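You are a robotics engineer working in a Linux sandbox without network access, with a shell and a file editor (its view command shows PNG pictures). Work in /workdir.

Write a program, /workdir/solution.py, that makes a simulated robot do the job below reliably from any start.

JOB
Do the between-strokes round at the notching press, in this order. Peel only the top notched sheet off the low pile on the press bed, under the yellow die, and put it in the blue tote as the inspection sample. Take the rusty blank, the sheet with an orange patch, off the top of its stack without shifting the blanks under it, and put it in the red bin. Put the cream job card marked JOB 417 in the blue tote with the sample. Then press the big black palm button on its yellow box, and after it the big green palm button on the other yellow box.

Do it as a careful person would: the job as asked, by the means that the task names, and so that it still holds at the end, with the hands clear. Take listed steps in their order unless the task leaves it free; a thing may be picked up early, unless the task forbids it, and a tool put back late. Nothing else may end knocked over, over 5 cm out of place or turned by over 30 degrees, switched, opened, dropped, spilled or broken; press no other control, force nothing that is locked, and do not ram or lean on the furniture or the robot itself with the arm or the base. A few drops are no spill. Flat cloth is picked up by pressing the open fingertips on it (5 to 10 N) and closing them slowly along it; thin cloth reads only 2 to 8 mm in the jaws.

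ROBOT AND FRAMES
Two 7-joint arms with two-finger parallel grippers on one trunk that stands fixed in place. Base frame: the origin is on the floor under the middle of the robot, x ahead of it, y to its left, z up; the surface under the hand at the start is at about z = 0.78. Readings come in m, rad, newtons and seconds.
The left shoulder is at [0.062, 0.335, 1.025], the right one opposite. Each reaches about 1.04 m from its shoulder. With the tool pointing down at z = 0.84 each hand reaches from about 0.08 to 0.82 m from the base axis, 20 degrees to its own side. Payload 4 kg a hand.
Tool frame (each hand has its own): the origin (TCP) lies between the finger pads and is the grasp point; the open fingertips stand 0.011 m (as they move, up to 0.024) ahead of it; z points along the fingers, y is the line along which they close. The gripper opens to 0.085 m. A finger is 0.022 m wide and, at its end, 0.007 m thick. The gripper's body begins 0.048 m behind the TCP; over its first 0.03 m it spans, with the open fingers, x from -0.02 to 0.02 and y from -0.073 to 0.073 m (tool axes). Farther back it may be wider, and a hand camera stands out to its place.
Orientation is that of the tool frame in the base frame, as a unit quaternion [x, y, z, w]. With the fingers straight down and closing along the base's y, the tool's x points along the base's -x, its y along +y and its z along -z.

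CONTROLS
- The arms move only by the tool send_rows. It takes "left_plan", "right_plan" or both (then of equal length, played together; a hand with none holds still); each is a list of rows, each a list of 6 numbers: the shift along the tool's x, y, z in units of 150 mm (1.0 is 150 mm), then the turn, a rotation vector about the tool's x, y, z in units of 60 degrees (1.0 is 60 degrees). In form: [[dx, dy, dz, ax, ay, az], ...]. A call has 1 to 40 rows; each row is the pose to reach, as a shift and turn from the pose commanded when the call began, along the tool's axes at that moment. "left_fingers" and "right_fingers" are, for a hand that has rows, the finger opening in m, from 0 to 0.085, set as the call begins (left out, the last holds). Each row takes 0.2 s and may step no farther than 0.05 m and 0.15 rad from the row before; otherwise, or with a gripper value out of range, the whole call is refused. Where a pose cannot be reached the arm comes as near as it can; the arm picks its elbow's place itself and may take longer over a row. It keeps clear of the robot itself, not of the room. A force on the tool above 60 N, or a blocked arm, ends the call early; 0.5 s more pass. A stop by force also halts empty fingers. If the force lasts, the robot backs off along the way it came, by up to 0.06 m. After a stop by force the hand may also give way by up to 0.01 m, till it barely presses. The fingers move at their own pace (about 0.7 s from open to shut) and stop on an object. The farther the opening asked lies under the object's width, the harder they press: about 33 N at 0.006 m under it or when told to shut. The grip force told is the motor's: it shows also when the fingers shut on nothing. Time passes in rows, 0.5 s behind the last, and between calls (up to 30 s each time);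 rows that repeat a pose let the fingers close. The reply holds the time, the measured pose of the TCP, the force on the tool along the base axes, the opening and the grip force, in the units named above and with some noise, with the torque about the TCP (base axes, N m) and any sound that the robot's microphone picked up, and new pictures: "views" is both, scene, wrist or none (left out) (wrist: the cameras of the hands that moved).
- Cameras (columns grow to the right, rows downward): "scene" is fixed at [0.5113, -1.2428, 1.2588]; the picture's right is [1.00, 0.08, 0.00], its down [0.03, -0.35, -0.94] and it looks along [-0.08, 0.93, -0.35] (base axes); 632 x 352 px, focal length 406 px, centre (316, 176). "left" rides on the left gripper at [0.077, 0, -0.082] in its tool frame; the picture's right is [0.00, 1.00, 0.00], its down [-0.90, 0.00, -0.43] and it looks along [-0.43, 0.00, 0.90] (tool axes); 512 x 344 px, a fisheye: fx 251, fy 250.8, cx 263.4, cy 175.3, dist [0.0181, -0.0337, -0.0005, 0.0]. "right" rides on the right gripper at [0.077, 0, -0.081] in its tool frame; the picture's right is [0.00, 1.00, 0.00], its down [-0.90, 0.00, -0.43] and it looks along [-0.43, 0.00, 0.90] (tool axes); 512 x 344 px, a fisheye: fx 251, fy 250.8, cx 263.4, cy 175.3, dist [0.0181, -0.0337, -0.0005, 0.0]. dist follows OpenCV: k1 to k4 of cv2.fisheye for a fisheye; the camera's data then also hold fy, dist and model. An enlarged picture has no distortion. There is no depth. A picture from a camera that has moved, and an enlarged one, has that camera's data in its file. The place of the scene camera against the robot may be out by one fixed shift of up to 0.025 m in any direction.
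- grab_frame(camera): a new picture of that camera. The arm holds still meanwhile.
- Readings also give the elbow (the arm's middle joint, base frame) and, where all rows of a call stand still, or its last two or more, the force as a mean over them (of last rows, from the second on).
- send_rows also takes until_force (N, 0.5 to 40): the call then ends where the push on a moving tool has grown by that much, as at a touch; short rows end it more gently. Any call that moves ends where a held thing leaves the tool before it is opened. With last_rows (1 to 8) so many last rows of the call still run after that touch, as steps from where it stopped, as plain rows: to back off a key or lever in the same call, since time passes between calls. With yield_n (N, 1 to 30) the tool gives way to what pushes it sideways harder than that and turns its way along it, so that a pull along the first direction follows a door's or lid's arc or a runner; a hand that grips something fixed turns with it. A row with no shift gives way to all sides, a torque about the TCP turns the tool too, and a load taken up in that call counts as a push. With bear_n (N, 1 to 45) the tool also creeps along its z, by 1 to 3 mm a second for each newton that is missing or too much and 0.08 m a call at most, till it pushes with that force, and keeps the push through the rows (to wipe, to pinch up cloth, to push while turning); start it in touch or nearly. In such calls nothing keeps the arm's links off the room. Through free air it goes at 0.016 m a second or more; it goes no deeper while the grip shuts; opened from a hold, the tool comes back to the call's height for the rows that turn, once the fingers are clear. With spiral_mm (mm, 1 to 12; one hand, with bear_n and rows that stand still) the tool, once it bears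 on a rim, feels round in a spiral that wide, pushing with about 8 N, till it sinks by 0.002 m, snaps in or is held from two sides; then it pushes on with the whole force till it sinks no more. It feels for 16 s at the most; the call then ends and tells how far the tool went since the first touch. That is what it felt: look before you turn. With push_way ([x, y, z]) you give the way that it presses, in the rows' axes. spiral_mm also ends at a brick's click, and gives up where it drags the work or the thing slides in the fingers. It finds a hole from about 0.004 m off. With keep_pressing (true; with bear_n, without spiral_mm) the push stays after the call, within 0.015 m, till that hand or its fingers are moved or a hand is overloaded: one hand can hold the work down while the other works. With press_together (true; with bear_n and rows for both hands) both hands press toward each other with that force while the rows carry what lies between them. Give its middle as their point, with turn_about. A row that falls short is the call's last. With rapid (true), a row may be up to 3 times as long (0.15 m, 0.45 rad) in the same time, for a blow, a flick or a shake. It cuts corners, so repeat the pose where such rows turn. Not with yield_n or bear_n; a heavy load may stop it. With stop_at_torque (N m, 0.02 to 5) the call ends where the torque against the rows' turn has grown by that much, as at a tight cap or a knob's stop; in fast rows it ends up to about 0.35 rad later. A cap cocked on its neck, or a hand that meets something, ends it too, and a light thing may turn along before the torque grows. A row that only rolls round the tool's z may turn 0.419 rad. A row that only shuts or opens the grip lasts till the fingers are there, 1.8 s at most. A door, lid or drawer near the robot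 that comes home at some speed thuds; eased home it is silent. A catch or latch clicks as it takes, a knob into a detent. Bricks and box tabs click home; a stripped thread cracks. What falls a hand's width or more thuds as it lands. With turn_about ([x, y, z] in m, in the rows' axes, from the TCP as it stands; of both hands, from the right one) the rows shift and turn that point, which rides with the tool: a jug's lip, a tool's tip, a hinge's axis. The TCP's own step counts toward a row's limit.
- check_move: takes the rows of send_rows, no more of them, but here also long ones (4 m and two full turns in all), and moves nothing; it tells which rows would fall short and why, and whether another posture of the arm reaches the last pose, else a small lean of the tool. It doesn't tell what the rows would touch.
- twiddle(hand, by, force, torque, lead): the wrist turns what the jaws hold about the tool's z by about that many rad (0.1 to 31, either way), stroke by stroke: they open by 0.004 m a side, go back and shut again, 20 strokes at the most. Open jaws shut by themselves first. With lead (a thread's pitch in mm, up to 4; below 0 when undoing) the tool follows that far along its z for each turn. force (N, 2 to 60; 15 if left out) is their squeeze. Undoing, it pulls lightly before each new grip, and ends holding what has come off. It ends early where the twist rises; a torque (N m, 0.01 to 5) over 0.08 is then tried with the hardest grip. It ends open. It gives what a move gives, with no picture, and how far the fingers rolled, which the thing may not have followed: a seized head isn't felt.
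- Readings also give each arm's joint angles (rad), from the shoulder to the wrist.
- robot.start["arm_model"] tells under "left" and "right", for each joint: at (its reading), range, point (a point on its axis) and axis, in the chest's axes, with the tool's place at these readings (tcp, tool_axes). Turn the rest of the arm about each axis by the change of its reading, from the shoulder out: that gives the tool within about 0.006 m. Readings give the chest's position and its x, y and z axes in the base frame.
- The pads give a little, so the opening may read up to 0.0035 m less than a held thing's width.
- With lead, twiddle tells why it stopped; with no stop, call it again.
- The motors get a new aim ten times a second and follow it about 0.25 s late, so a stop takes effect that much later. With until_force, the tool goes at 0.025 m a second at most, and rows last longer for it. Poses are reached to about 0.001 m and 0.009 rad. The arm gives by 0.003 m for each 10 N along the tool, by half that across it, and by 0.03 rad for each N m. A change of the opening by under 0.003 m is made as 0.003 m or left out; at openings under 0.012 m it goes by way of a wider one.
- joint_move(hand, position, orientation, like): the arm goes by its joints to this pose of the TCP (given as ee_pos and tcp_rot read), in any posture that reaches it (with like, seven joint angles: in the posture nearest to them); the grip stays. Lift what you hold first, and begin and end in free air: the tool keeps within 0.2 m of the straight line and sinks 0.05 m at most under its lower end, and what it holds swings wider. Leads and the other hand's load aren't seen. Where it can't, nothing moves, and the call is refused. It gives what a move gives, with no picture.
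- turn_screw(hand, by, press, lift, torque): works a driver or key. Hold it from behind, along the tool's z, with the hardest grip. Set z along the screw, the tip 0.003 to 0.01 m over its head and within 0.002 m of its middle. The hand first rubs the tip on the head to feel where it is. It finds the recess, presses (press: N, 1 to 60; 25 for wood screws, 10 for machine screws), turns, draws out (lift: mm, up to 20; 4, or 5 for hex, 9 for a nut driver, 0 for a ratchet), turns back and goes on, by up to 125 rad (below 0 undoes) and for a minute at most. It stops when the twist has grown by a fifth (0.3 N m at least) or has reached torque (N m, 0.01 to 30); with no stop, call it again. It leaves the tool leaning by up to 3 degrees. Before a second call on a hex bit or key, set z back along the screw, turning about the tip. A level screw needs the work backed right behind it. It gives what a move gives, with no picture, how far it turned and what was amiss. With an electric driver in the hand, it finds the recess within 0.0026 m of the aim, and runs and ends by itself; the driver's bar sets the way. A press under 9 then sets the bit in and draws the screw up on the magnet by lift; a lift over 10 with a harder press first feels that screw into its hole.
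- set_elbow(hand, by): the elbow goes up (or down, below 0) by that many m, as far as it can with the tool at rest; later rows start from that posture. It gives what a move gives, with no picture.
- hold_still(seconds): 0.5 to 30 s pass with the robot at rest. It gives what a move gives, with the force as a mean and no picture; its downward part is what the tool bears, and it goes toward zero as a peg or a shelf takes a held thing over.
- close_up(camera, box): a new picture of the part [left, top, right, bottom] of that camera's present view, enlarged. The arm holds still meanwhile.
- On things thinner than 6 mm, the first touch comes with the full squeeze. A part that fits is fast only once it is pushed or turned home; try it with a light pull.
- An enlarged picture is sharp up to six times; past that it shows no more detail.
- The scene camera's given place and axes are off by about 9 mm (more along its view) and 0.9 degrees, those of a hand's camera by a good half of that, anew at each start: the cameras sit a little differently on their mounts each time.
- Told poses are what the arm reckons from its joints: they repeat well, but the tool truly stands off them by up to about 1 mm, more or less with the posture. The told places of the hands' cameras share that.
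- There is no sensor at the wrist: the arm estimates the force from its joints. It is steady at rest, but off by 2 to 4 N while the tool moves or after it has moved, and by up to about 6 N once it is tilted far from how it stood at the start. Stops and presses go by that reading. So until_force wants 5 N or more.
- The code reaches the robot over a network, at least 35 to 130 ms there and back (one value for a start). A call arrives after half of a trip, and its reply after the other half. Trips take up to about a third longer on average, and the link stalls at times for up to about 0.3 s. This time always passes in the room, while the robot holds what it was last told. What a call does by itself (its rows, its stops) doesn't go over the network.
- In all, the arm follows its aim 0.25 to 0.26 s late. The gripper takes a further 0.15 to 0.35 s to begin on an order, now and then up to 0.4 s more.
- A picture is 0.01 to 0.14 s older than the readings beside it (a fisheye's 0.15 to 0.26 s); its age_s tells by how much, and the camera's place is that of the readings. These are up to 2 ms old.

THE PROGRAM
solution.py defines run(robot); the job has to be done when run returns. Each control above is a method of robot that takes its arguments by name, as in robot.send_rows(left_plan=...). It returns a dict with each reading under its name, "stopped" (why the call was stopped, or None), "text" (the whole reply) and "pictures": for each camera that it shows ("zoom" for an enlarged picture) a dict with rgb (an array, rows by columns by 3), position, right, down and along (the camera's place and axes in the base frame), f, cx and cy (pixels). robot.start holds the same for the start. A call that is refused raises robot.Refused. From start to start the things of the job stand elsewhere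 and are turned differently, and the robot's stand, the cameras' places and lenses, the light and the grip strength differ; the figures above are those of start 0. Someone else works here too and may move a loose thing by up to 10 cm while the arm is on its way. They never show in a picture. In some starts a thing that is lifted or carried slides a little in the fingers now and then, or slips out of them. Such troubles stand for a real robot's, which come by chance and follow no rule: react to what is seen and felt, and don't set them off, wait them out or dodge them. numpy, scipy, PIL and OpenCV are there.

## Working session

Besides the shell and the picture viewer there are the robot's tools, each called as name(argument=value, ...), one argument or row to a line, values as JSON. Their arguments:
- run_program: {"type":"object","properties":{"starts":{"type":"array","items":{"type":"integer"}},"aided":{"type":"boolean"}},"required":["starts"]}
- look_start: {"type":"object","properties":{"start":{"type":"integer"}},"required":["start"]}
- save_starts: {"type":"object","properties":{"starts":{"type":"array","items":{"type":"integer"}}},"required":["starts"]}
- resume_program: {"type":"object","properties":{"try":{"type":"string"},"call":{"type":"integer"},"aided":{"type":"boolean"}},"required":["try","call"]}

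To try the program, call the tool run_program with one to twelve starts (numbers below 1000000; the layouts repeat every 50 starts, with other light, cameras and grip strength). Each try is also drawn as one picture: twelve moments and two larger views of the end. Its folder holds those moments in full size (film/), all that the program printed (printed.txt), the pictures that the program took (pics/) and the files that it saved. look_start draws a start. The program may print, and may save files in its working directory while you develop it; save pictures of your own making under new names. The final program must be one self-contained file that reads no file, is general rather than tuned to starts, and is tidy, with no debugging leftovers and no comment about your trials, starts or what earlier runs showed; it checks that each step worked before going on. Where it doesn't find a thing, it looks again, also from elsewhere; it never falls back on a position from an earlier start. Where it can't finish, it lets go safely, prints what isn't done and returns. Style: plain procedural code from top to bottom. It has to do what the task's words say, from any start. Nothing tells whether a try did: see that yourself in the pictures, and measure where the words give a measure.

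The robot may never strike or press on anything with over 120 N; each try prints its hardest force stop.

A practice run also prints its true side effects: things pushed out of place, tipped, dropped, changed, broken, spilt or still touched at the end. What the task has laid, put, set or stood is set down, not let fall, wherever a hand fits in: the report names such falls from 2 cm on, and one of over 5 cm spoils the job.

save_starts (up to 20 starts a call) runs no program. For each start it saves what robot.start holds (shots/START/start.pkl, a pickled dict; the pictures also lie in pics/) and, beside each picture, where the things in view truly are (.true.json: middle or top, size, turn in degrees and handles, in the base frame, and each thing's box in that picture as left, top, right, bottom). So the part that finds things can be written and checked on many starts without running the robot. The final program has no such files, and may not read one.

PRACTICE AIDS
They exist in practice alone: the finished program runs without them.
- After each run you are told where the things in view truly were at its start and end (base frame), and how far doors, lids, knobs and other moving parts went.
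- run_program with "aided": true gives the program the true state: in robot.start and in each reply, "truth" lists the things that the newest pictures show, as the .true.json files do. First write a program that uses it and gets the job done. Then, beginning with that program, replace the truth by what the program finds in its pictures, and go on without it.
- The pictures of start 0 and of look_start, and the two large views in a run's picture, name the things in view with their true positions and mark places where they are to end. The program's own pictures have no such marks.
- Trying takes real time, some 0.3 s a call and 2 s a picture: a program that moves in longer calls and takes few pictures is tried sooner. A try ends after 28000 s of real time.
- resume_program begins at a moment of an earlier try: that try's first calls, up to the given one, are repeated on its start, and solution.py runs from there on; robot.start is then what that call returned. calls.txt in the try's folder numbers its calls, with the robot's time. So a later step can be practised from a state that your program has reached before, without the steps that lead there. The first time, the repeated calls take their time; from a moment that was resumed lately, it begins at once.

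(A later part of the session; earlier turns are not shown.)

```bash
cd /workdir; ls; wc -l src/*.py solution.py; cat dev/mk.sh; cat src/p1.py
```

```text
__pycache__
backup
dev
log.txt
pics
runs
shots
solution.py
src
start0
tab.py
   411 src/p1.py
    24 src/p2_truth.py
   137 src/p2a.py
   331 src/p2b.py
   553 src/p3.py
    41 src/shim.py
    25 src/t1.py
     7 src/t10.py
    30 src/t11.py
    17 src/t12.py
     6 src/t13.py
    22 src/t14.py
    19 src/t15.py
    20 src/t15b.py
    20 src/t15s.py
    10 src/t2.py
    21 src/t3.py
    27 src/t4.py
    38 src/t4x.py
    16 src/t5.py
    18 src/t6.py
    22 src/t7.py
    21 src/t8.py
    23 src/t9.py
  1420 solution.py
  3279 total
#!/bin/bash
cd /workdir/src
case $1 in
 dev) cat p1.py p2a.py p2b.py p3.py shim.py $2 > ../solution.py;;
 final) cat p1.py p2a.py p2b.py p3.py | grep -v '^ *note(' > ../solution.py;;
esac
"""The between-strokes round at the notching press.

Each flat thing is slid part way off its support, pinched by its faces, tilted up
about its far edge and set down in its box. Then the two palm buttons are pressed.
Lengths are in metres and angles in degrees; a pose is (position, rotation matrix).
"""
import functools
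import itertools

import cv2
import numpy as np
from scipy.ndimage import minimum_filter
from scipy.optimize import least_squares
from scipy.spatial.transform import Rotation

UP = np.array([0.0, 0.0, 1.0])
SIDE = {"left": 1, "right": -1}
NEAR, FAR, BOTH = (1, 0), (0, 1), (1, 1)
DIRECTIONS = np.array([np.cos(np.arange(72) * np.pi / 36), np.sin(np.arange(72) * np.pi / 36)])
BENCH = 0.78
TRAVEL_HEIGHT = 1.13
BUTTON_TOP = 0.857
BENCH_EDGE = 0.081  # the far one, along x from the black palm button
JAW_PLAY = 0.008

# The flat things. top: the height where it lies. edges: the headings to come from.
# standoff, lean, spread: the hand's distance from the edge, pitch and opening as it looks and slides.
# spot, press, slide, lag: where and how hard the fingertips bear, how far they draw it, and how far it lags.
# leeway: how far it may then lie to one side.
# depth, pitches, preload: reach of the pads over the edge, their slopes, their first push.
# hold: their reach as it is carried.
# thickest: the most that one alone reads in the jaws. least: the poorest fit that counts as found.
STEEL = dict(size=(0.185, 0.12), edges=(0,), standoff=0.076, lean=55, spread=0.085, spot=-0.003, press=7,
             lag=0.003, leeway=0.008, depth=0.033, pitches=(37, 40, 43, 46, 49), preload=0.009,
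             hold=0.033, thickest=0.0012)
SHEET = dict(STEEL, name="notched sheet", top=0.787, spot=-0.005, slide=0.045, hands=("right", "left"), least=0.3)
BLANK = dict(STEEL, name="rusty blank", top=0.8805, slide=0.040, hands=("left",), least=0.48)
CARD = dict(name="job card", size=(0.127, 0.076), top=0.812, edges=(0, 90, 180, 270), hands=("right", "left"),
            standoff=0.047, lean=70, spread=0.03, spot=0.008, press=5, slide=0.017, lag=0, leeway=0.008,
            depth=0.021, pitches=(46, 50), preload=0.002, hold=0.035, thickest=0.005,
            colour="white", bottom=0.81, foot=(0.127, 0.076), rounding=0.002, least=0.75)

# The boxes: outer size at the top and at the foot, corner radius, and inner mouth and floor.
TOTE = dict(name="blue tote", colour="blue", top=0.90, bottom=BENCH, size=(0.299, 0.199), foot=(0.275, 0.175),
            rounding=0.018, least=0.45, mouth=(0.272, 0.173), floor=(0.27, 0.166))
BIN = dict(name="red bin", colour="red", top=0.905, bottom=BENCH, size=(0.235, 0.15), foot=(0.225, 0.14),
           rounding=0.004, least=0.5, mouth=(0.22, 0.141), floor=(0.22, 0.136))
BUTTON_BOX = dict(name="button box", colour="yellow", top=0.835, bottom=BENCH, size=(0.075, 0.075),
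                  foot=(0.075, 0.075), rounding=0.006, least=0.5)
CORK = dict(name="cork block", colour="tan", top=0.81, bottom=BENCH, size=(0.11, 0.062), foot=(0.11, 0.062),
            rounding=0.002, least=0.55)

# Fixed furniture to keep off, as x and y spans from the black palm button and a z span.
FURNITURE = [
    ((-0.05, 0.05), (0.14, 0.50), (BENCH, 0.84)),    # control box
    ((-0.032, -0.008), (0.163, 0.187), (0.84, 0.857)),  # reset button
    ((-0.023, 0.013), (0.252, 0.288), (0.84, 0.871)),  # mode selector
    ((-0.03, 0.0), (0.32, 0.40), (0.84, 0.857)),     # stop and start buttons
    ((-0.025, 0.025), (0.425, 0.475), (0.84, 0.885)),  # emergency stop
    ((-0.15, -0.06), (-0.91, -0.81), (BENCH, 0.88)),  # mains isolator
    ((0.331, 0.8), (-0.45, 0.05), (0.877, 1.7)),     # die and ram
    ((0.22, 0.8), (-0.7, -0.35), (1.2, 2.0)),        # flywheel
    ((-0.05, 0.09), (0.8, 0.96), (BENCH, 1.05)),     # bottle
]
# The robot's own arm columns and mast, in the base frame.
COLUMNS = [((0.0, 0.12), (0.27, 0.39), (0.7, 1.1)), ((0.0, 0.12), (-0.39, -0.27), (0.7, 1.1)),
           ((-0.10, -0.02), (-0.04, 0.04), (0.7, 1.6))]

# Where a hand looks over the bench from: x, y to its own side, z, heading and pitch.
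OUTLOOKS = [(0.47, 0.22, 1.17, 0, 62), (0.44, 0.52, 1.17, 0, 72), (0.32, 0.05, 1.17, 0, 80),
            (0.32, 0.32, 1.17, 0, 80), (0.32, 0.60, 1.17, 0, 80), (0.42, 0.30, 1.14, 90, 80),
            (0.42, 0.42, 1.14, -80, 80), (0.34, 0.40, 1.20, 0, 60)]

state = {}   # the robot, its last reply and the hand cameras' mounts
places = {}  # name -> (position, heading of the long side) as last seen


# ---------------------------------------------------------------- geometry

def heading(angle):
    return np.array([np.cos(np.radians(angle)), np.sin(np.radians(angle)), 0.0 * angle])


def least_turn(angle):
    """The smallest turn that leaves a rectangle lying as this one does."""
    return (angle + 90) % 180 - 90


def turned(axis, angle):
    return Rotation.from_rotvec(np.multiply(axis, np.radians(angle))).as_matrix()


def tilted(angle, tilt):
    """Axes (ahead, left, normal) of a plane that slopes down towards a heading."""
    return turned(UP, angle) @ turned([0, 1, 0], tilt)


def camera_up(angle, pitch):
    """Tool rotation that points along a heading, pitched down, with the camera on top."""
    return tilted(angle, pitch) @ np.array([[0, 0, 1], [0, -1, 0], [1, 0, 0]])


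def tip_ahead(opening):
    """How far the fingertips stand ahead of the TCP at this opening."""
    return np.sqrt(0.0575 ** 2 - (opening / 2 - 0.0056) ** 2) - 0.033


def raised(pose, height):
    return pose[0] + height * UP, pose[1]


def between(start, stops, step, turn):
    """Poses from start through the stops, at most step (m) and turn (rad) apart."""
    poses = []
    for (p, a), (q, b) in zip([start] + stops, stops):
        twist = Rotation.from_matrix(a.T @ b).as_rotvec()
        count = int(np.ceil(max(np.linalg.norm(q - p) / step, np.linalg.norm(twist) / turn, 1)))
        for share in np.arange(1, count + 1) / count:
            poses.append((p + (q - p) * share, a @ Rotation.from_rotvec(twist * share).as_matrix()))
    return poses


# ---------------------------------------------------------------- clearance

def hand_balls(opening):
    """Spheres (x, y, z, radius) in the tool frame that cover the hand and wrist."""
    tip, bend = tip_ahead(opening), 0.8 * (1 - opening / 0.085)
    link = np.array([opening / 2 + 0.0245, tip - 0.051])
    knuckle = np.array([0.0306 + 0.0315 * np.cos(bend) + 0.0038 * np.sin(bend),
                        -0.0835 + 0.0315 * np.sin(bend) - 0.0038 * np.cos(bend)])
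    balls = [(0, 0, z, 0.04) for z in (-0.09, -0.115, -0.14)]
    balls += [(0, 0, z, 0.047) for z in (-0.18, -0.22, -0.26, -0.31)]
    balls += [(0.082, 0, -0.088, 0.024), (-0.048, 0, -0.09, 0.026),
              (0.06, 0.027, -0.152, 0.024), (0.06, -0.027, -0.152, 0.024)]
    for sx, sy in itertools.product((-1, 1), repeat=2):
        balls += [(sx * 0.007, sy * (opening / 2 + 0.004), tip - back, 0.004) for back in (0.004, 0.018, 0.033)]
        balls += [(sx * 0.011, sy * y, z, 0.009) for y, z in (link, (link + knuckle) / 2, knuckle)]
    return np.array(balls)


def fixtures(target):
    """Blocks (origin, heading, spans) for the robot's stand, the furniture and the buttons, but not the target."""
    blocks = [(np.zeros(3), 0, spans) for spans in COLUMNS]
    if "black" in places:
        bench = [((-0.32, BENCH_EDGE), (-1.2, 1.0), (0.70, BENCH))] * (target != "bench")
        blocks += [(places["black"][0] * [1, 1, 0], 0, spans) for spans in FURNITURE + bench]
    for colour in {"black", "green"} & set(places) - {target}:
        blocks.append((places[colour][0] * [1, 1, 0], 0, ((-0.04, 0.04), (-0.04, 0.04), (BENCH, BUTTON_TOP))))
        blocks.append((places[colour][0] * [1, 1, 0], 0, ((-0.02, 0.02), (-0.055, 0.055), (BENCH, BENCH + 0.015))))
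    return blocks


def uprights(thing, parts):
    """Blocks of a loose thing's height over these x and y spans of it; none if it has not been found."""
    if thing["name"] not in places:
        return []
    at, angle = places[thing["name"]]
    return [(at * [1, 1, 0], angle, (*part, (BENCH, thing["top"]))) for part in parts]


def footprint(thing):
    return uprights(thing, [[(-side / 2, side / 2) for side in thing["foot"]]])


def walls(box):
    (a, b), (c, d) = np.divide(box["mouth"], 2), np.divide(box["size"], 2)
    return uprights(box, [((a, c), (-d, d)), ((-c, -a), (-d, d)), ((-c, c), (b, d)), ((-c, c), (-d, -b))])


def distances(points, blocks):
    """How far each point lies outside the nearest of the blocks; below zero inside one."""
    nearest = 1.0
    for origin, angle, spans in blocks:
        low, high = np.transpose(spans)
        local = (points - origin) @ turned(UP, angle)
        outside = np.maximum(low - local, local - high)
        distance = np.linalg.norm(np.maximum(outside, 0), axis=-1) + np.minimum(outside.max(axis=-1), 0)
        nearest = np.minimum(nearest, distance)
    return nearest


def clearance(poses, opening, loaded=False, target=None):
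    """Smallest gap between the hand at these poses, loaded or not, and any obstacle but its target."""
    balls = np.vstack([hand_balls(opening)] + [(0, 0, 0.04, 0.13)] * loaded)
    points = np.array([p + balls[:, :3] @ rotation.T for p, rotation in poses])
    return (distances(points, fixtures(target) + footprint(CORK) + walls(TOTE) + walls(BIN)) - balls[:, 3]).min()


def crowding(gap):
    """Cost of passing an obstacle this closely."""
    return np.inf if gap < 0.003 else 100 * max(0.012 - gap, 0)


# ---------------------------------------------------------------- arm model

def forward(hand, joints):
    """Tool positions and rotations, joint points and joint axes for a batch of postures."""
    model = state["robot"].start["arm_model"][hand]
    rotation = np.tile(np.eye(3), (len(joints), 1, 1))
    shift = np.tile(state["robot"].start["chest position"], (len(joints), 1))
    points, axes = [], []
    for i, (axis, point) in enumerate(zip(np.array(model["axis"]), np.array(model["point"]))):
        points.append(rotation @ point + shift)
        axes.append(rotation @ axis)
        step = Rotation.from_rotvec(np.outer(joints[:, i] - model["at"][i], axis)).as_matrix()
        shift = shift + np.einsum("nij,nj->ni", rotation, point - step @ point)
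        rotation = rotation @ step
    return (rotation @ model["tcp"] + shift, rotation @ np.transpose(model["tool_axes"]),
            np.stack(points, 1), np.stack(axes, 1))


def joint_limits(hand):
    return np.transpose(state["robot"].start["arm_model"][hand]["range"])


def inverse(hand, joints, pose, rounds):
    """Damped least squares from a batch of postures to a pose; also tells which arrived."""
    for _ in range(rounds):
        tcp, rotation, points, axes = forward(hand, joints)
        twist = Rotation.from_matrix(pose[1] @ rotation.transpose(0, 2, 1)).as_rotvec()
        error = np.hstack([pose[0] - tcp, 0.3 * twist])
        rates = np.concatenate([np.cross(axes, tcp[:, None] - points), 0.3 * axes], axis=2)
        step = rates @ np.linalg.solve(rates.transpose(0, 2, 1) @ rates + 1e-3 * np.eye(6), error[..., None])
        step = step[..., 0] / np.maximum(1, 2 * np.abs(step).max(axis=1))
        joints = np.clip(joints + step, *joint_limits(hand))
    return joints, np.linalg.norm(error, axis=1) < 0.002


def strain(hand, joints):
    """Cost of postures near joint limits, twisted, with a straight wrist or a low or inward elbow."""
    low, high = joint_limits(hand)
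    room = np.minimum(joints - low, high - joints) * [1, 1, 1, 2, 1, 1, 1]
    elbow = forward(hand, joints)[2][:, 3]
    return (10 * (np.maximum(0.5 - room, 0) ** 2).sum(axis=1) + 2 * np.maximum(0.4 - np.abs(joints[:, 5]), 0)
            + 10 * np.maximum(1.27 - elbow[:, 2], 0) + 5 * np.maximum(0.2 - SIDE[hand] * elbow[:, 1], 0)
            + 10 * np.maximum(-0.05 - elbow[:, 0], 0) + 0.8 * joints[:, 2] ** 2)


def postures(hand, poses):
    """(cost, joints) at the first pose from which the other poses can be followed, cheapest first."""
    now = np.array(state["reply"][hand + "_joint angles"])
    seeds = np.random.default_rng(0).uniform([-1.5, 0, -1, 0.6, -1, 0.5, -3], [1.5, 1, 1, 2, 1, 1.8, 3], (50, 7))
    first, arrived = inverse(hand, np.vstack([now, seeds]), poses[0], 25)
    first = joints = first[arrived]
    if not len(first):
        return []
    cost = strain(hand, first) + 1.5 * (first[:, 5] < 0)
    for stop in between(poses[0], poses[1:], 0.08, 0.35):
        joints, arrived = inverse(hand, joints, stop, 4)
        cost = np.where(arrived, np.maximum(cost, strain(hand, joints)), np.inf)
    cost += 0.1 * np.linalg.norm(first - now, axis=1)
    return [(cost[i], first[i]) for i in np.argsort(cost) if np.isfinite(cost[i])]


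# ---------------------------------------------------------------- motion

def call(control, **arguments):
    """Use a control; readings that its reply lacks are kept from the one before."""
    state["reply"] = {**state["reply"], **getattr(state["robot"], control)(**arguments)}
    return state["reply"]


def tool(hand):
    reply = state["reply"]
    return np.array(reply[hand + "_ee_pos"]), Rotation.from_quat(reply[hand + "_tcp_rot"]).as_matrix()


def opening(hand):
    return state["reply"][hand + "_width"]


def holding(hand):
    return 0.0003 < opening(hand) < 0.005


def as_rows(start, poses):
    origin, axes = start
    return [np.r_[axes.T @ (p - origin) / 0.15,
                  Rotation.from_matrix(axes.T @ rotation).as_rotvec(degrees=True) / 60].tolist()
            for p, rotation in poses]


def send(hand, stops, step=0.035, settle=1, fingers=None, start=None, **options):
    """Send rows through the stops; start is the commanded pose if the arm is held off it.

    Returns why the robot stopped early, or None.
    """
    start = start or tool(hand)
    poses = between(start, stops, step, 0.11) + [stops[-1]] * settle
    if fingers is not None:
        options[hand + "_fingers"] = float(fingers)
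    while poses:
        batch, poses = poses[:26], poses[26:]
        stopped = call("send_rows", **{hand + "_plan": as_rows(start, batch)}, **options)["stopped"]
        if stopped:
            return stopped
        start = batch[-1]
    return None


def move(hand, stops, **options):
    """Move through free air and make sure of arriving."""
    empty = not holding(hand)
    stopped = send(hand, stops, **options)
    if empty and "left the tool" in (stopped or ""):  # what had slipped still leant on the fingers
        stopped = send(hand, stops, **options)
    if not stopped and np.linalg.norm(tool(hand)[0] - stops[-1][0]) > 0.0015:
        stopped = send(hand, stops[-1:])
    if stopped or np.linalg.norm(tool(hand)[0] - stops[-1][0]) > 0.006:
        raise RuntimeError(f"the {hand} hand did not arrive ({stopped or 'out of reach'})")


def lower(hand, pose, above, below):
    """Go down slowly until a touch near the pose, or to so far below it; tells the height over the pose."""
    for _ in range(3):
        send(hand, [raised(pose, -below)], step=0.002, settle=0, until_force=5)
        height = tool(hand)[0][2] - pose[0][2]
        if height < above:
            return height
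    raise RuntimeError(f"the {hand} hand met something on its way down")


def touch(hand, pose, above, below):
    """Go down to a touch that must come near the pose; tells the height over the pose."""
    height = lower(hand, pose, above, below + 0.008)
    if height < -below:
        raise RuntimeError(f"the {hand} hand felt no touch where it should")
    return height


def pose_of(hand, joints):
    tcp, rotation, _, _ = forward(hand, joints[None])
    return tcp[0], rotation[0]


def joints_to(hand, joints, halvings=3):
    """Go to a posture; a move that the robot refuses is made in halves."""
    at, rotation = pose_of(hand, joints)
    try:
        stopped = call("joint_move", hand=hand, position=at.tolist(), like=joints.tolist(),
                       orientation=Rotation.from_matrix(rotation).as_quat().tolist())["stopped"]
    except state["robot"].Refused as refusal:
        if not halvings:
            raise RuntimeError(f"the {hand} arm's move was refused ({refusal})") from None
        joints_to(hand, (joints + state["reply"][hand + "_joint angles"]) / 2, halvings - 1)
        joints_to(hand, joints, halvings - 1)
    else:
        if stopped:
            raise RuntimeError(f"the {hand} arm was stopped on its way ({stopped})")


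def can_swing(hand, start, end):
    """Whether the hand stays high and clear on the straight way between two postures."""
    tcp, rotation, _, _ = forward(hand, np.linspace(start, end, 20)[1:])
    return (tcp[:, 2].min() > 1.05 and rotation[:, 2, 2].max() < 0.2
            and clearance(list(zip(tcp, rotation)), 0.085, holding(hand)) > 0.02)


def route(hand, poses):
    """Postures, if any, that lead to the first pose and suit the others; the fewest if the hand is loaded.

    Where the straight way is blocked, the wrist is turned over at the resting place.
    """
    now = np.array(state["reply"][hand + "_joint angles"])
    rest = postures(hand, [rest_pose(hand)])[0][1]
    ways = [(cost + count * (1.5 if holding(hand) else 0.2), [now, *stops, goal])
            for (cost, goal), count in itertools.product(postures(hand, poses), range(4))
            for stops in itertools.combinations([np.r_[rest[:4], now[4:]], rest, np.r_[rest[:4], goal[4:]]], count)]
    for _, way in sorted(ways, key=lambda way: way[0]):
        if all(can_swing(hand, start, end) for start, end in zip(way, way[1:])):
            return way[1:]
    return []


def travel(hand, poses):
    """Rise, and go by the joints to the first pose, in a posture that suits the others as well."""
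    rise(hand)
    way = route(hand, poses)
    if not way:
        raise RuntimeError(f"the {hand} arm found no way to its work")
    for joints in way:
        joints_to(hand, joints)


def rest_pose(hand):
    return np.array([0.25, 0.66 * SIDE[hand], 1.18]), camera_up(60 * SIDE[hand], 80)


def overhead(hand, pose):
    """The pose at travelling height, over the bench and leaning as the arm finds easy."""
    at = np.array([min(pose[0][0], 0.45 if holding(hand) else 0.55), pose[0][1], TRAVEL_HEIGHT])
    easy = 0.8 * (at - [0.06, 0.33 * SIDE[hand], TRAVEL_HEIGHT]) - UP
    return at, Rotation.align_vectors([easy], [pose[1][:, 2]])[0].as_matrix() @ pose[1]


def rise(hand, back=0):
    """Take the hand up to travelling height: first clear of its work, then over the bench."""
    now = tool(hand)
    if now[0][2] < TRAVEL_HEIGHT - 0.02:
        clear = now[0] + back + 0.05 * UP, now[1]
        high = raised(clear, np.clip(TRAVEL_HEIGHT - clear[0][2], 0, 0.11))
        move(hand, [raised(now, 0.02), clear, high, overhead(hand, high)])


def use_only(hand):
    """Put the other arm to rest."""
    other = "left" if hand == "right" else "right"
    if np.linalg.norm(tool(other)[0] - rest_pose(other)[0]) > 0.03:
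        travel(other, [rest_pose(other)])
```

```bash
cd /workdir; sed -n 1,420p src/p3.py
```

```text
# ---------------------------------------------------------------- taking a flat thing

def facing(flat, angle):
    """The flat's centre, its own heading nearest to angle, and its size along and across that."""
    at, long_side = places[flat["name"]]
    quarters = round((angle - long_side) / 90)
    length, width = flat["size"][::-1] if quarters % 2 else flat["size"]
    return at, long_side + 90 * quarters, length, width


def grip_pose(grip, far_edge, angle, tilt, pitch=None, spare=0.0):
    """Tool pose with the flat tilted up about its far edge and the pads sloping by pitch.

    The near edge rests on the lower pad and the upper fingertip on the flat's face,
    with the jaws spare wider than that.
    """
    pads = tilted(angle, tilt if pitch is None else pitch)
    skew = np.radians(grip["skew"])
    along, across = pads @ [np.cos(skew), np.sin(skew), 0], pads[:, 2] * grip["roll"]
    gape = 0.0 if pitch is None else grip["depth"] * np.tan(np.radians(pitch - tilt))
    near_edge = far_edge + tilted(angle, tilt) @ [-grip["length"], grip["offset"], 0]
    tip = near_edge + pads @ [grip["depth"] - 0.011 * abs(np.sin(skew)), 0.012 * np.sin(skew), (gape - spare) / 2]
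    return tip - along * tip_ahead(gape), np.column_stack([np.cross(across, along), across, along])


def jaw_gape(grip):
    return grip["depth"] * np.tan(np.radians(grip["pitch"])) + JAW_PLAY


def view_pose(flat, at, angle):
    """Pose from which the hand's camera sees the whole flat, also once it is slid out."""
    back = facing(flat, angle)[2] / 2 + flat["standoff"]
    return at - back * heading(angle) + 0.11 * UP, camera_up(angle, flat["lean"])


def slide_pose(flat, at, angle):
    """Pose that puts both fingertips on the flat, well over its support."""
    rotation = camera_up(angle, flat["lean"])
    return at + flat["spot"] * heading(angle) - rotation @ [-0.011, 0, tip_ahead(flat["spread"])], rotation


def pinch_way(grip, at, angle):
    """Poses from the side of the overhanging flat to the pinch."""
    pinch = grip_pose(grip, at + heading(angle) * grip["length"] / 2, angle, 0, grip["pitch"], JAW_PLAY)
    back = pinch[0] - (grip["depth"] + 0.01) * tilted(angle, grip["pitch"])[:, 0] + 0.005 * UP
    return [(back + 0.09 * UP, pinch[1]), (back, pinch[1]), raised(pinch, 0.005), pinch]


def standing_way(grip, at, angle):
    """Poses that stand the pinched flat on its far edge at this place and then take it deeper."""
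    stand = grip_pose(grip, at - 0.002 * UP, angle, 90)
    return [grip_pose(grip, at + 0.03 * UP, angle, 68), raised(stand, 0.03), stand,
            raised(stand, grip["depth"] - grip["hold"])]


def taking_way(flat, grip, remaining):
    """The poses to look at the flat, slide it by remaining and take hold of it, and their clearance."""
    at, angle, _, _ = facing(flat, grip["angle"])
    view, slide = view_pose(flat, at, angle), slide_pose(flat, at, angle)
    back = -remaining * heading(angle)
    pinch = [raised(view, 0.04)] + pinch_way(grip, at + back, angle)
    stand = standing_way(grip, at, angle) if grip["hold"] > grip["depth"] else []
    gap = min(clearance([view, slide, (slide[0] + back, slide[1])], flat["spread"], target="bench"),
              clearance(between(view, pinch, 0.03, 0.3) + stand, jaw_gape(grip)))
    return [view, slide] + pinch + stand, gap


def grip_choices(flat, wanted, remaining):
    """(cost, grip, way) of the pinches at one edge that keep clear; off its middle only where that is cheaper."""
    _, angle, length, width = facing(flat, wanted)
    choices = []
    for skew, roll in itertools.product((0, 20, 40, 60), (1, -1)):
        cheapest = np.inf
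        for offset, pitch in itertools.product((0, -0.1, 0.1, -0.2, 0.2, -0.3, 0.3), flat["pitches"]):
            cost = 0.004 * (pitch - flat["pitches"][0]) ** 3 + 0.05 * skew + 6 * abs(offset)
            if cost < cheapest:
                grip = dict(angle=angle, length=length, width=width, depth=flat["depth"], hold=flat["hold"],
                            pitch=pitch, roll=roll, skew=skew * roll, offset=offset * width)
                way, gap = taking_way(flat, grip, remaining)
                if cost + crowding(gap) < cheapest:
                    cheapest = cost + crowding(gap)
                    choices.append((cheapest, grip, way))
    return choices


def plan_grip(flat, box, angles, remaining):
    """The easiest grip, if any, with its hand and way, with which the flat can also be set down in the box."""
    choices = [choice for angle in angles for choice in grip_choices(flat, angle, remaining)]
    best = np.inf, None, None
    for (cost, grip, way), hand in itertools.product(sorted(choices, key=lambda choice: choice[0]), SIDE):
        way = [overhead(hand, way[0])] + way
        arm = postures(hand, way) if cost + 1.8 < best[0] and hand in flat["hands"] else []
        placings = plan_placings(dict(grip, hand=hand), box) if arm and cost + arm[0][0] + 1.2 < best[0] else []
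        if placings and cost + arm[0][0] + placings[0][0] < best[0]:
            best = cost + arm[0][0] + placings[0][0], dict(grip, hand=hand), way
    note("GRIP", best[1] and [best[1][k] for k in "hand angle pitch roll skew offset".split()], best[0])
    return best[1:]


def lies_near(name, place, distance, turn=8):
    at, angle = places[name]
    return np.linalg.norm(at - place[0]) < distance and abs(least_turn(angle - place[1])) < turn


def inspect(flat):
    """Measure the flat, and the boxes near it, from close by."""
    hand = flat["hands"][0]
    at, angle, _, _ = facing(flat, 0)
    view = raised(view_pose(flat, at, angle), 0.02)
    use_only(hand)
    travel(hand, [overhead(hand, view), view])
    locate([look(hand)], (TOTE, BIN))
    move(hand, [view])
    find_at_home(look(hand), flat, angle)


def approach(flat, box):
    """Bring a hand to where it sees the flat closely; returns a grip that suits things as they lie now."""
    name = flat["name"]
    for _ in range(4):
        planned = places[name]
        grip, way = plan_grip(flat, box, flat["edges"], flat["slide"])
        if not grip:
            inspect(flat)
            continue
        hand = grip["hand"]
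        use_only(hand)
        travel(hand, way)
        locate([look(hand)], [TOTE, BIN] + [CARD] * (flat is CARD))
        way, gap = taking_way(flat, grip, flat["slide"])
        if not lies_near(name, planned, 0.03) or gap < 0.001:
            continue
        move(hand, way[:1], fingers=flat["spread"])
        if not find_at_home(look(hand), flat, grip["angle"]):
            search(name, flat, flat["hands"])
        elif taking_way(flat, grip, flat["slide"])[1] > 0.001:
            return grip
    raise RuntimeError(f"no way was found to take the {name}")


def slide_to(hand, flat, now, goal, angle):
    """Press the fingertips on the flat and draw it to the goal, turning it from one heading to the other."""
    at = places[flat["name"]][0]
    pose = slide_pose(flat, at, now)
    end = slide_pose(flat, goal + flat["lag"] * (goal - at) / np.linalg.norm(goal - at), angle)
    propped = 0.025 * ("fallen" in flat)
    move(hand, [(pose[0] - 0.03 * heading(now) + 0.04 * UP, pose[1]), raised(pose, 0.01 + propped)], settle=2)
    touch(hand, pose, 0.005 + propped, 0.006)
    push = dict(bear_n=flat["press"], push_way=(pose[1].T @ -UP).tolist(), settle=2)
    send(hand, [(tool(hand)[0], pose[1])], **push)
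    send(hand, [(tool(hand)[0] + end[0] - pose[0], end[1])], step=0.004, **push)
    send(hand, [(tool(hand)[0] + 0.025 * UP, end[1])], step=0.015, settle=0)


def draw_out(flat, grip):
    """Slide the flat until it squarely overhangs the support on which it lay at home; tells whether it does."""
    hand, name = grip["hand"], flat["name"]
    for _ in range(6):
        angle = grip["angle"]
        goal = grip["home"] - flat["slide"] * heading(angle)
        at, now, _, _ = facing(flat, angle)
        along, across, _ = np.abs((at - goal) @ turned(UP, angle))
        if along < 0.0025 and across < flat["leeway"] and abs(now - angle) < 4:
            return True
        slide_to(hand, flat, now, goal, angle)
        move(hand, [view_pose(flat, grip["home"], angle)])
        remember(name, goal + 0.3 * (at - goal), places[name][1] + 0.8 * (angle - now))
        view = look(hand)
        locate([view], (TOTE, BIN))
        if not find_flat(view, flat, angle, NEAR) and not find_astray(view, flat, grip):
            break
        if flat is CARD:
            follow_cork(view, grip)
    return False


def pinch_up(flat, grip):
    """Close the jaws on the overhanging edge and tilt the flat up into them; tells whether it is held."""
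    hand, (at, angle, length, _) = grip["hand"], facing(flat, grip["angle"])
    way = pinch_way(grip, at, angle)
    move(hand, [raised(tool(hand), 0.04)] + way[:2], fingers=jaw_gape(grip))
    move(hand, way[2:3], step=0.01)
    # The upper fingertip holds the flat down, or the closing jaws would squirt it away.
    sink = touch(hand, way[3], 0.003, 0.007) - flat["preload"]
    pressed = raised(way[3], sink)
    send(hand, [pressed], settle=2)
    send(hand, [pressed], start=pressed, fingers=0, settle=2)
    far_edge, pitch = at + heading(angle) * length / 2, grip["pitch"]
    if flat["name"] == CARD["name"]:
        # Tilted slowly, the card would push its light block along.
        arc = [grip_pose(grip, far_edge + 0.02 * UP - 0.008 * heading(angle), angle, pitch)]
        call("send_rows", **{hand + "_plan": as_rows(pressed, arc * 3)}, rapid=True)
    else:
        arc = [grip_pose(grip, far_edge + 0.004 * share * heading(angle) + (1 - share) * sink * UP,
                         angle, pitch * share, pitch) for share in np.arange(1, 17) / 16]
        stopped = send(hand, arc, start=pressed) or ""
        if "left the tool" in stopped and opening(hand) > flat["thickest"]:  # it has only shifted in the jaws
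            send(hand, [pose for pose in arc[:-1] if pose[0][2] > tool(hand)[0][2]] + arc[-1:])
    if holding(hand) and opening(hand) < flat["thickest"]:
        return take_deeper(grip)
    if opening(hand) >= flat["thickest"]:
        send(hand, arc[len(arc) // 4:][::-1], step=0.01)
    send(hand, [tool(hand)], fingers=jaw_gape(grip), settle=3)
    send(hand, [(tool(hand)[0] + way[1][0] - way[3][0], way[1][1]), way[0]], step=0.015)
    return False


def take_deeper(grip):
    """Stand a flat that is pinched by little on its support and take a deeper hold; tells whether it is held."""
    hand, way = grip["hand"], standing_way(grip, grip["home"], grip["angle"])
    if grip["hold"] > grip["depth"] and not send(hand, way[:2]) and holding(hand):
        lower(hand, way[2], 0.019, 0.002)
        send(hand, [tool(hand)], fingers=JAW_PLAY, settle=3)
        send(hand, way[3:], step=0.01)
        send(hand, [tool(hand)], fingers=0, settle=3)
    return holding(hand)


def find_again(flat, grip):
    """Measure the flat on its support; tells whether it is there and faces the way that the grip needs."""
    hand, home, angle = grip["hand"], grip["home"], grip["angle"]
    pose = view_pose(flat, home, angle)
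    use_only(hand)
    travel(hand, [overhead(hand, pose), pose] + pinch_way(grip, home - flat["slide"] * heading(angle), angle))
    move(hand, [pose], fingers=flat["spread"])
    view = look(hand)
    found = find_astray(view, flat, grip)
    if found and flat is CARD:
        follow_cork(view, grip)
    return found and facing(flat, angle)[2] == grip["length"]


# ---------------------------------------------------------------- fetching a flat that fell on the bench

def fallen(flat):
    """The flat as it is to be found and handled on the bench."""
    return dict(flat, fallen=True, top=BENCH + 0.002, least=0.85, hands=list(SIDE), standoff=0.047, lean=75,
                spread=min(flat["size"][1] - 0.026, 0.085), spot=0, slide=0, leeway=0.003)


def room_for(flat, centres, angles):
    """How far the flat keeps from anything on the bench when it lies at these places with these headings."""
    feet = [block for thing in (TOTE, BIN, CORK, CARD) if thing["name"] != flat["name"] for block in footprint(thing)]
    rim = np.array([point for point in itertools.product(np.linspace(-0.5, 0.5, 13), repeat=2) if 0.5 in np.abs(point)])
    along, across = (rim * flat["size"]).T[..., None]
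    outlines = along * heading(angles).T[..., None, :] + across * heading(angles + 90).T[..., None, :]
    return distances(centres[..., None, :] + outlines + 0.006 * UP, fixtures("bench") + feet).min(axis=-1)


def sweep_gap(flat, start, end):
    """How closely the flat, once under way, passes anything on the bench between two places."""
    count = int(np.linalg.norm(end[0] - start[0]) / 0.012) + 1
    return room_for(flat, *(np.linspace(last, first, count, endpoint=False) for first, last in zip(start, end))).min()


def can_turn(start, end):
    """Whether a drag is long enough for its turn: a flat follows the fingers round only while it slides."""
    return abs(end[1] - start[1]) < 4 + 450 * np.linalg.norm(end[0] - start[0])


def plan_drag(flat, start, end):
    """The easiest hand, if any, with its stance, side of the flat and way, to slide it between two places."""
    best = np.inf, None
    for shift, share, lean, side in itertools.product((0, -0.25, 0.25), (1, 0.6), (75, 62, 88), (0, 90, 180, 270)):
        stance = dict(flat, lean=lean, spread=share * flat["spread"], spot=shift * flat["size"][side // 90 % 2])
        ends = [slide_pose(stance, at, angle + side) for at, angle in (start, end)]
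        cost = 6 * abs(shift) + 3 * (1 - share) + 0.03 * abs(lean - flat["lean"])
        if cost < best[0]:
            cost += crowding(clearance(between(ends[0], ends, 0.02, 0.2), stance["spread"], target="bench"))
        for hand in SIDE:
            way = [overhead(hand, ends[0]), *ends]
            arm = postures(hand, way) if cost < best[0] else []
            if arm and cost + arm[0][0] < best[0]:
                best = cost + arm[0][0], (hand, stance, side, way)
    return best[1]


def waypoints(flat, start, goal):
    """The goal, then the places from which it is hardly harder to reach than from the start, the easiest first.

    The effort spreads out from the goal over a grid of places and headings; narrow passages add to it.
    """
    middle = np.array([places["black"][0][0] - 0.11, (start[0][1] + goal[0][1]) / 2, flat["top"]])
    field = level_grid(middle, 0, (0.34, abs(start[0][1] - goal[0][1]) + 0.22), 0.01)
    turns = least_turn(goal[1] - start[1] + np.arange(0, 180, 4))
    gaps = np.stack([room_for(flat, field, start[1] + turn) for turn in turns], -1)
    toll = np.where(gaps < -0.005, np.inf, 1 + 200 * np.maximum(0.012 - gaps, 0))
    toll[0] = toll[:, 0] = np.inf
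    first, last = [(*np.unravel_index(np.linalg.norm(field - at, axis=2).argmin(), field.shape[:2]), k)
                   for at, k in ((start[0], np.abs(turns).argmin()), (goal[0], 0))]
    effort, steps = np.full(toll.shape, np.inf), np.ones((3, 3, 3))
    effort[last] = steps[1, 1] = 0
    for _ in range(120):
        effort = np.minimum(effort, toll + minimum_filter(effort, footprint=steps, mode="wrap"))
    cells = np.argwhere(effort < effort[first] + 6)
    stops = [(field[i, j], start[1] + turns[k]) for i, j, k in cells[np.argsort(effort[tuple(cells.T)])]]
    return [(goal[0], start[1] + turns[0])] + [stop for stop in stops if np.linalg.norm(stop[0] - start[0]) > 0.02]


def next_drag(flat, goal):
    """The next place on the flat's way to the goal, and the drag to it."""
    start = places[flat["name"]]
    stops = [stop for stop in waypoints(flat, start, goal) if can_turn(start, stop)]
    gap_to = functools.cache(lambda i: sweep_gap(flat, start, stops[i]))
    for margin in (0.006, 0, -0.005):
        for i in itertools.islice((i for i in range(len(stops)) if gap_to(i) > margin), 0, 60, 3):
            drag = plan_drag(flat, start, stops[i])
            if drag:
                return stops[i], drag
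    raise RuntimeError(f"the fallen {flat['name']} cannot be slid to the bench's edge")


def edge_grip(flat, box):
    """A place between the palm buttons where a corner of the flat stands out over the bench, and a grip for it.

    The hand comes from beyond the bench's far edge, and its upper fingertip bears just inside that edge.
    """
    name, (at, now) = flat["name"], places[flat["name"]]
    edge = (places["black"][0] + places["green"][0]) / 2 * [1, 1, 0] + [BENCH_EDGE - 0.007, 0, flat["top"]]
    for hand, nearest, pitch, aside in itertools.product(("right", "left"), (0, 1), flat["pitches"][-4:],
                                                         (0.02, 0, 0.04)):
        side = SIDE[hand]
        angle = -120 * side
        end = now + sorted((least_turn(angle + turn - now) for turn in (0, 90)), key=abs)[nearest]
        places[name] = at, end
        _, _, length, width = facing(flat, angle)
        grip = dict(hand=hand, angle=angle, length=length, width=width, depth=flat["depth"], hold=flat["hold"],
                    pitch=pitch, roll=side, skew=20 * side, offset=0.2 * width * side)
        inward = [length / 2 - flat["depth"] / np.cos(np.radians(pitch)), (0.005 - 0.2 * width) * side, 0]
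        goal = places[name] = edge - [0, aside * side, 0] + turned(UP, angle) @ inward, end
        way, gap = taking_way(flat, grip, 0)
        places[name] = at, now
        if gap > 0.002 and sweep_gap(flat, goal, goal) > 0.004 and postures(hand, way) and plan_placings(grip, box):
            return goal, dict(grip, home=goal[0])
    raise RuntimeError(f"there is no room to take the fallen {name}")


def fetch(hand, flat, box):
    """Find the flat on the bench and slide it to the edge; returns a grip for it there."""
    name, view = flat["name"], look(hand)
    if not locate([view], [flat]):
        view = search(name, flat, flat["hands"])
    locate([view], (CORK, TOTE, BIN))
    goal, grip = edge_grip(flat, box)
    for _ in range(20):
        if lies_near(name, goal, 0.02, 4):
            return grip
        stop, (hand, stance, side, way) = next_drag(flat, goal)
        note("FETCH", places[name], goal, stop, hand, side, stance["lean"], stance["spread"], grip["hand"])
        use_only(hand)
        travel(hand, way)
        move(hand, way[:1], fingers=stance["spread"])
        slide_to(hand, stance, places[name][1] + side, stop[0], stop[1] + side)
        remember(name, *stop)
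        locate([search(name, flat, [hand] + flat["hands"])], (CORK, TOTE, BIN))
    raise RuntimeError(f"the fallen {name} would not slide")


# ---------------------------------------------------------------- setting it down

def placing_way(grip, box, quarter, tilt):
    """Poses from above the box to the flat's far edge on its floor, and the way out."""
    grip = dict(grip, depth=grip["hold"])
    at, long_side = places[box["name"]]
    angle = long_side + 90 * quarter
    reach = min(box["floor"][quarter % 2] / 2 - 0.007, grip["length"] / 2 + 0.05)
    slack = (box["floor"][1 - quarter % 2] - grip["width"]) / 2 - 0.008
    aside = np.clip(grip["skew"] * 0.0008, -slack, slack)
    far_edge = at * [1, 1, 0] + (BENCH + 0.004) * UP + reach * heading(angle) + aside * heading(angle + 90)
    entry = far_edge - min(0.035, reach) * heading(angle)
    steep = max(tilt, 80)
    above, down = grip_pose(grip, entry, angle, steep), grip_pose(grip, far_edge, angle, tilt)
    out = down[0] - (grip["depth"] + 0.015) * tilted(angle, tilt)[:, 0], down[1]
    return [raised(above, 1.17 - above[0][2]), raised(above, box["top"] - BENCH + 0.025), raised(above, 0.05),
            raised(down, 0.035), down, out, raised(out, 0.1)]


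def plan_placings(grip, box):
    """(cost, grip as the flat will lie, side of the box, tilt), cheapest first."""
    flipped = dict(grip, roll=-grip["roll"], skew=-grip["skew"], offset=-grip["offset"])
    options = []
    for quarter, (extra, held) in itertools.product(range(4), ((0, grip), (1, flipped))):
        along, across = box["floor"][::-1] if quarter % 2 else box["floor"]
        if grip["length"] > along - 0.01 or grip["width"] > across - 0.02:
            continue
        costs = {}
        for tilt in range(34, 83, 4):
            way = placing_way(held, box, quarter, tilt)
            costs[tilt] = tilt / 40 + crowding(min(clearance(between(way[1], way[2:5], 0.02, 0.1), 0),
                                                   clearance(between(way[4], way[4:], 0.02, 0.1), 0.016)))
        for tilt in sorted(costs, key=costs.get)[:4:3]:
            arm = np.isfinite(costs[tilt]) and postures(grip["hand"], placing_way(held, box, quarter, tilt))
            if arm:
                options.append((costs[tilt] + extra + arm[0][0], held, quarter, tilt))
    return sorted(options, key=lambda option: option[0])


def hover(grip, box, options):
    """Bring the held flat over the box, wherever that stands now; returns the placing way."""
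    hand, name = grip["hand"], box["name"]
    for _ in range(4):
        planned = places[name]
        if not options:
            raise RuntimeError(f"the {name} is out of reach")
        _, held, quarter, tilt = options[0]
        note("PUT", quarter, tilt, held["roll"] == grip["roll"], [round(float(o[0]), 2) for o in options])
        travel(hand, placing_way(held, box, quarter, tilt))
        if name not in locate([look(hand)], [box]):
            search(name, box, [hand])
            travel(hand, placing_way(held, box, quarter, tilt))
        if lies_near(name, planned, 0.02):
            return placing_way(held, box, quarter, tilt)
        options = plan_placings(grip, box)
    raise RuntimeError(f"the {name} would not stay in its place")


def set_down(hand, way):
    """Stand the held flat on its far edge, leaning over, and let it go; it may have slid out a little."""
    move(hand, way[1:4], settle=0)
    lift = lower(hand, way[4], 0.033, 0.006)
```

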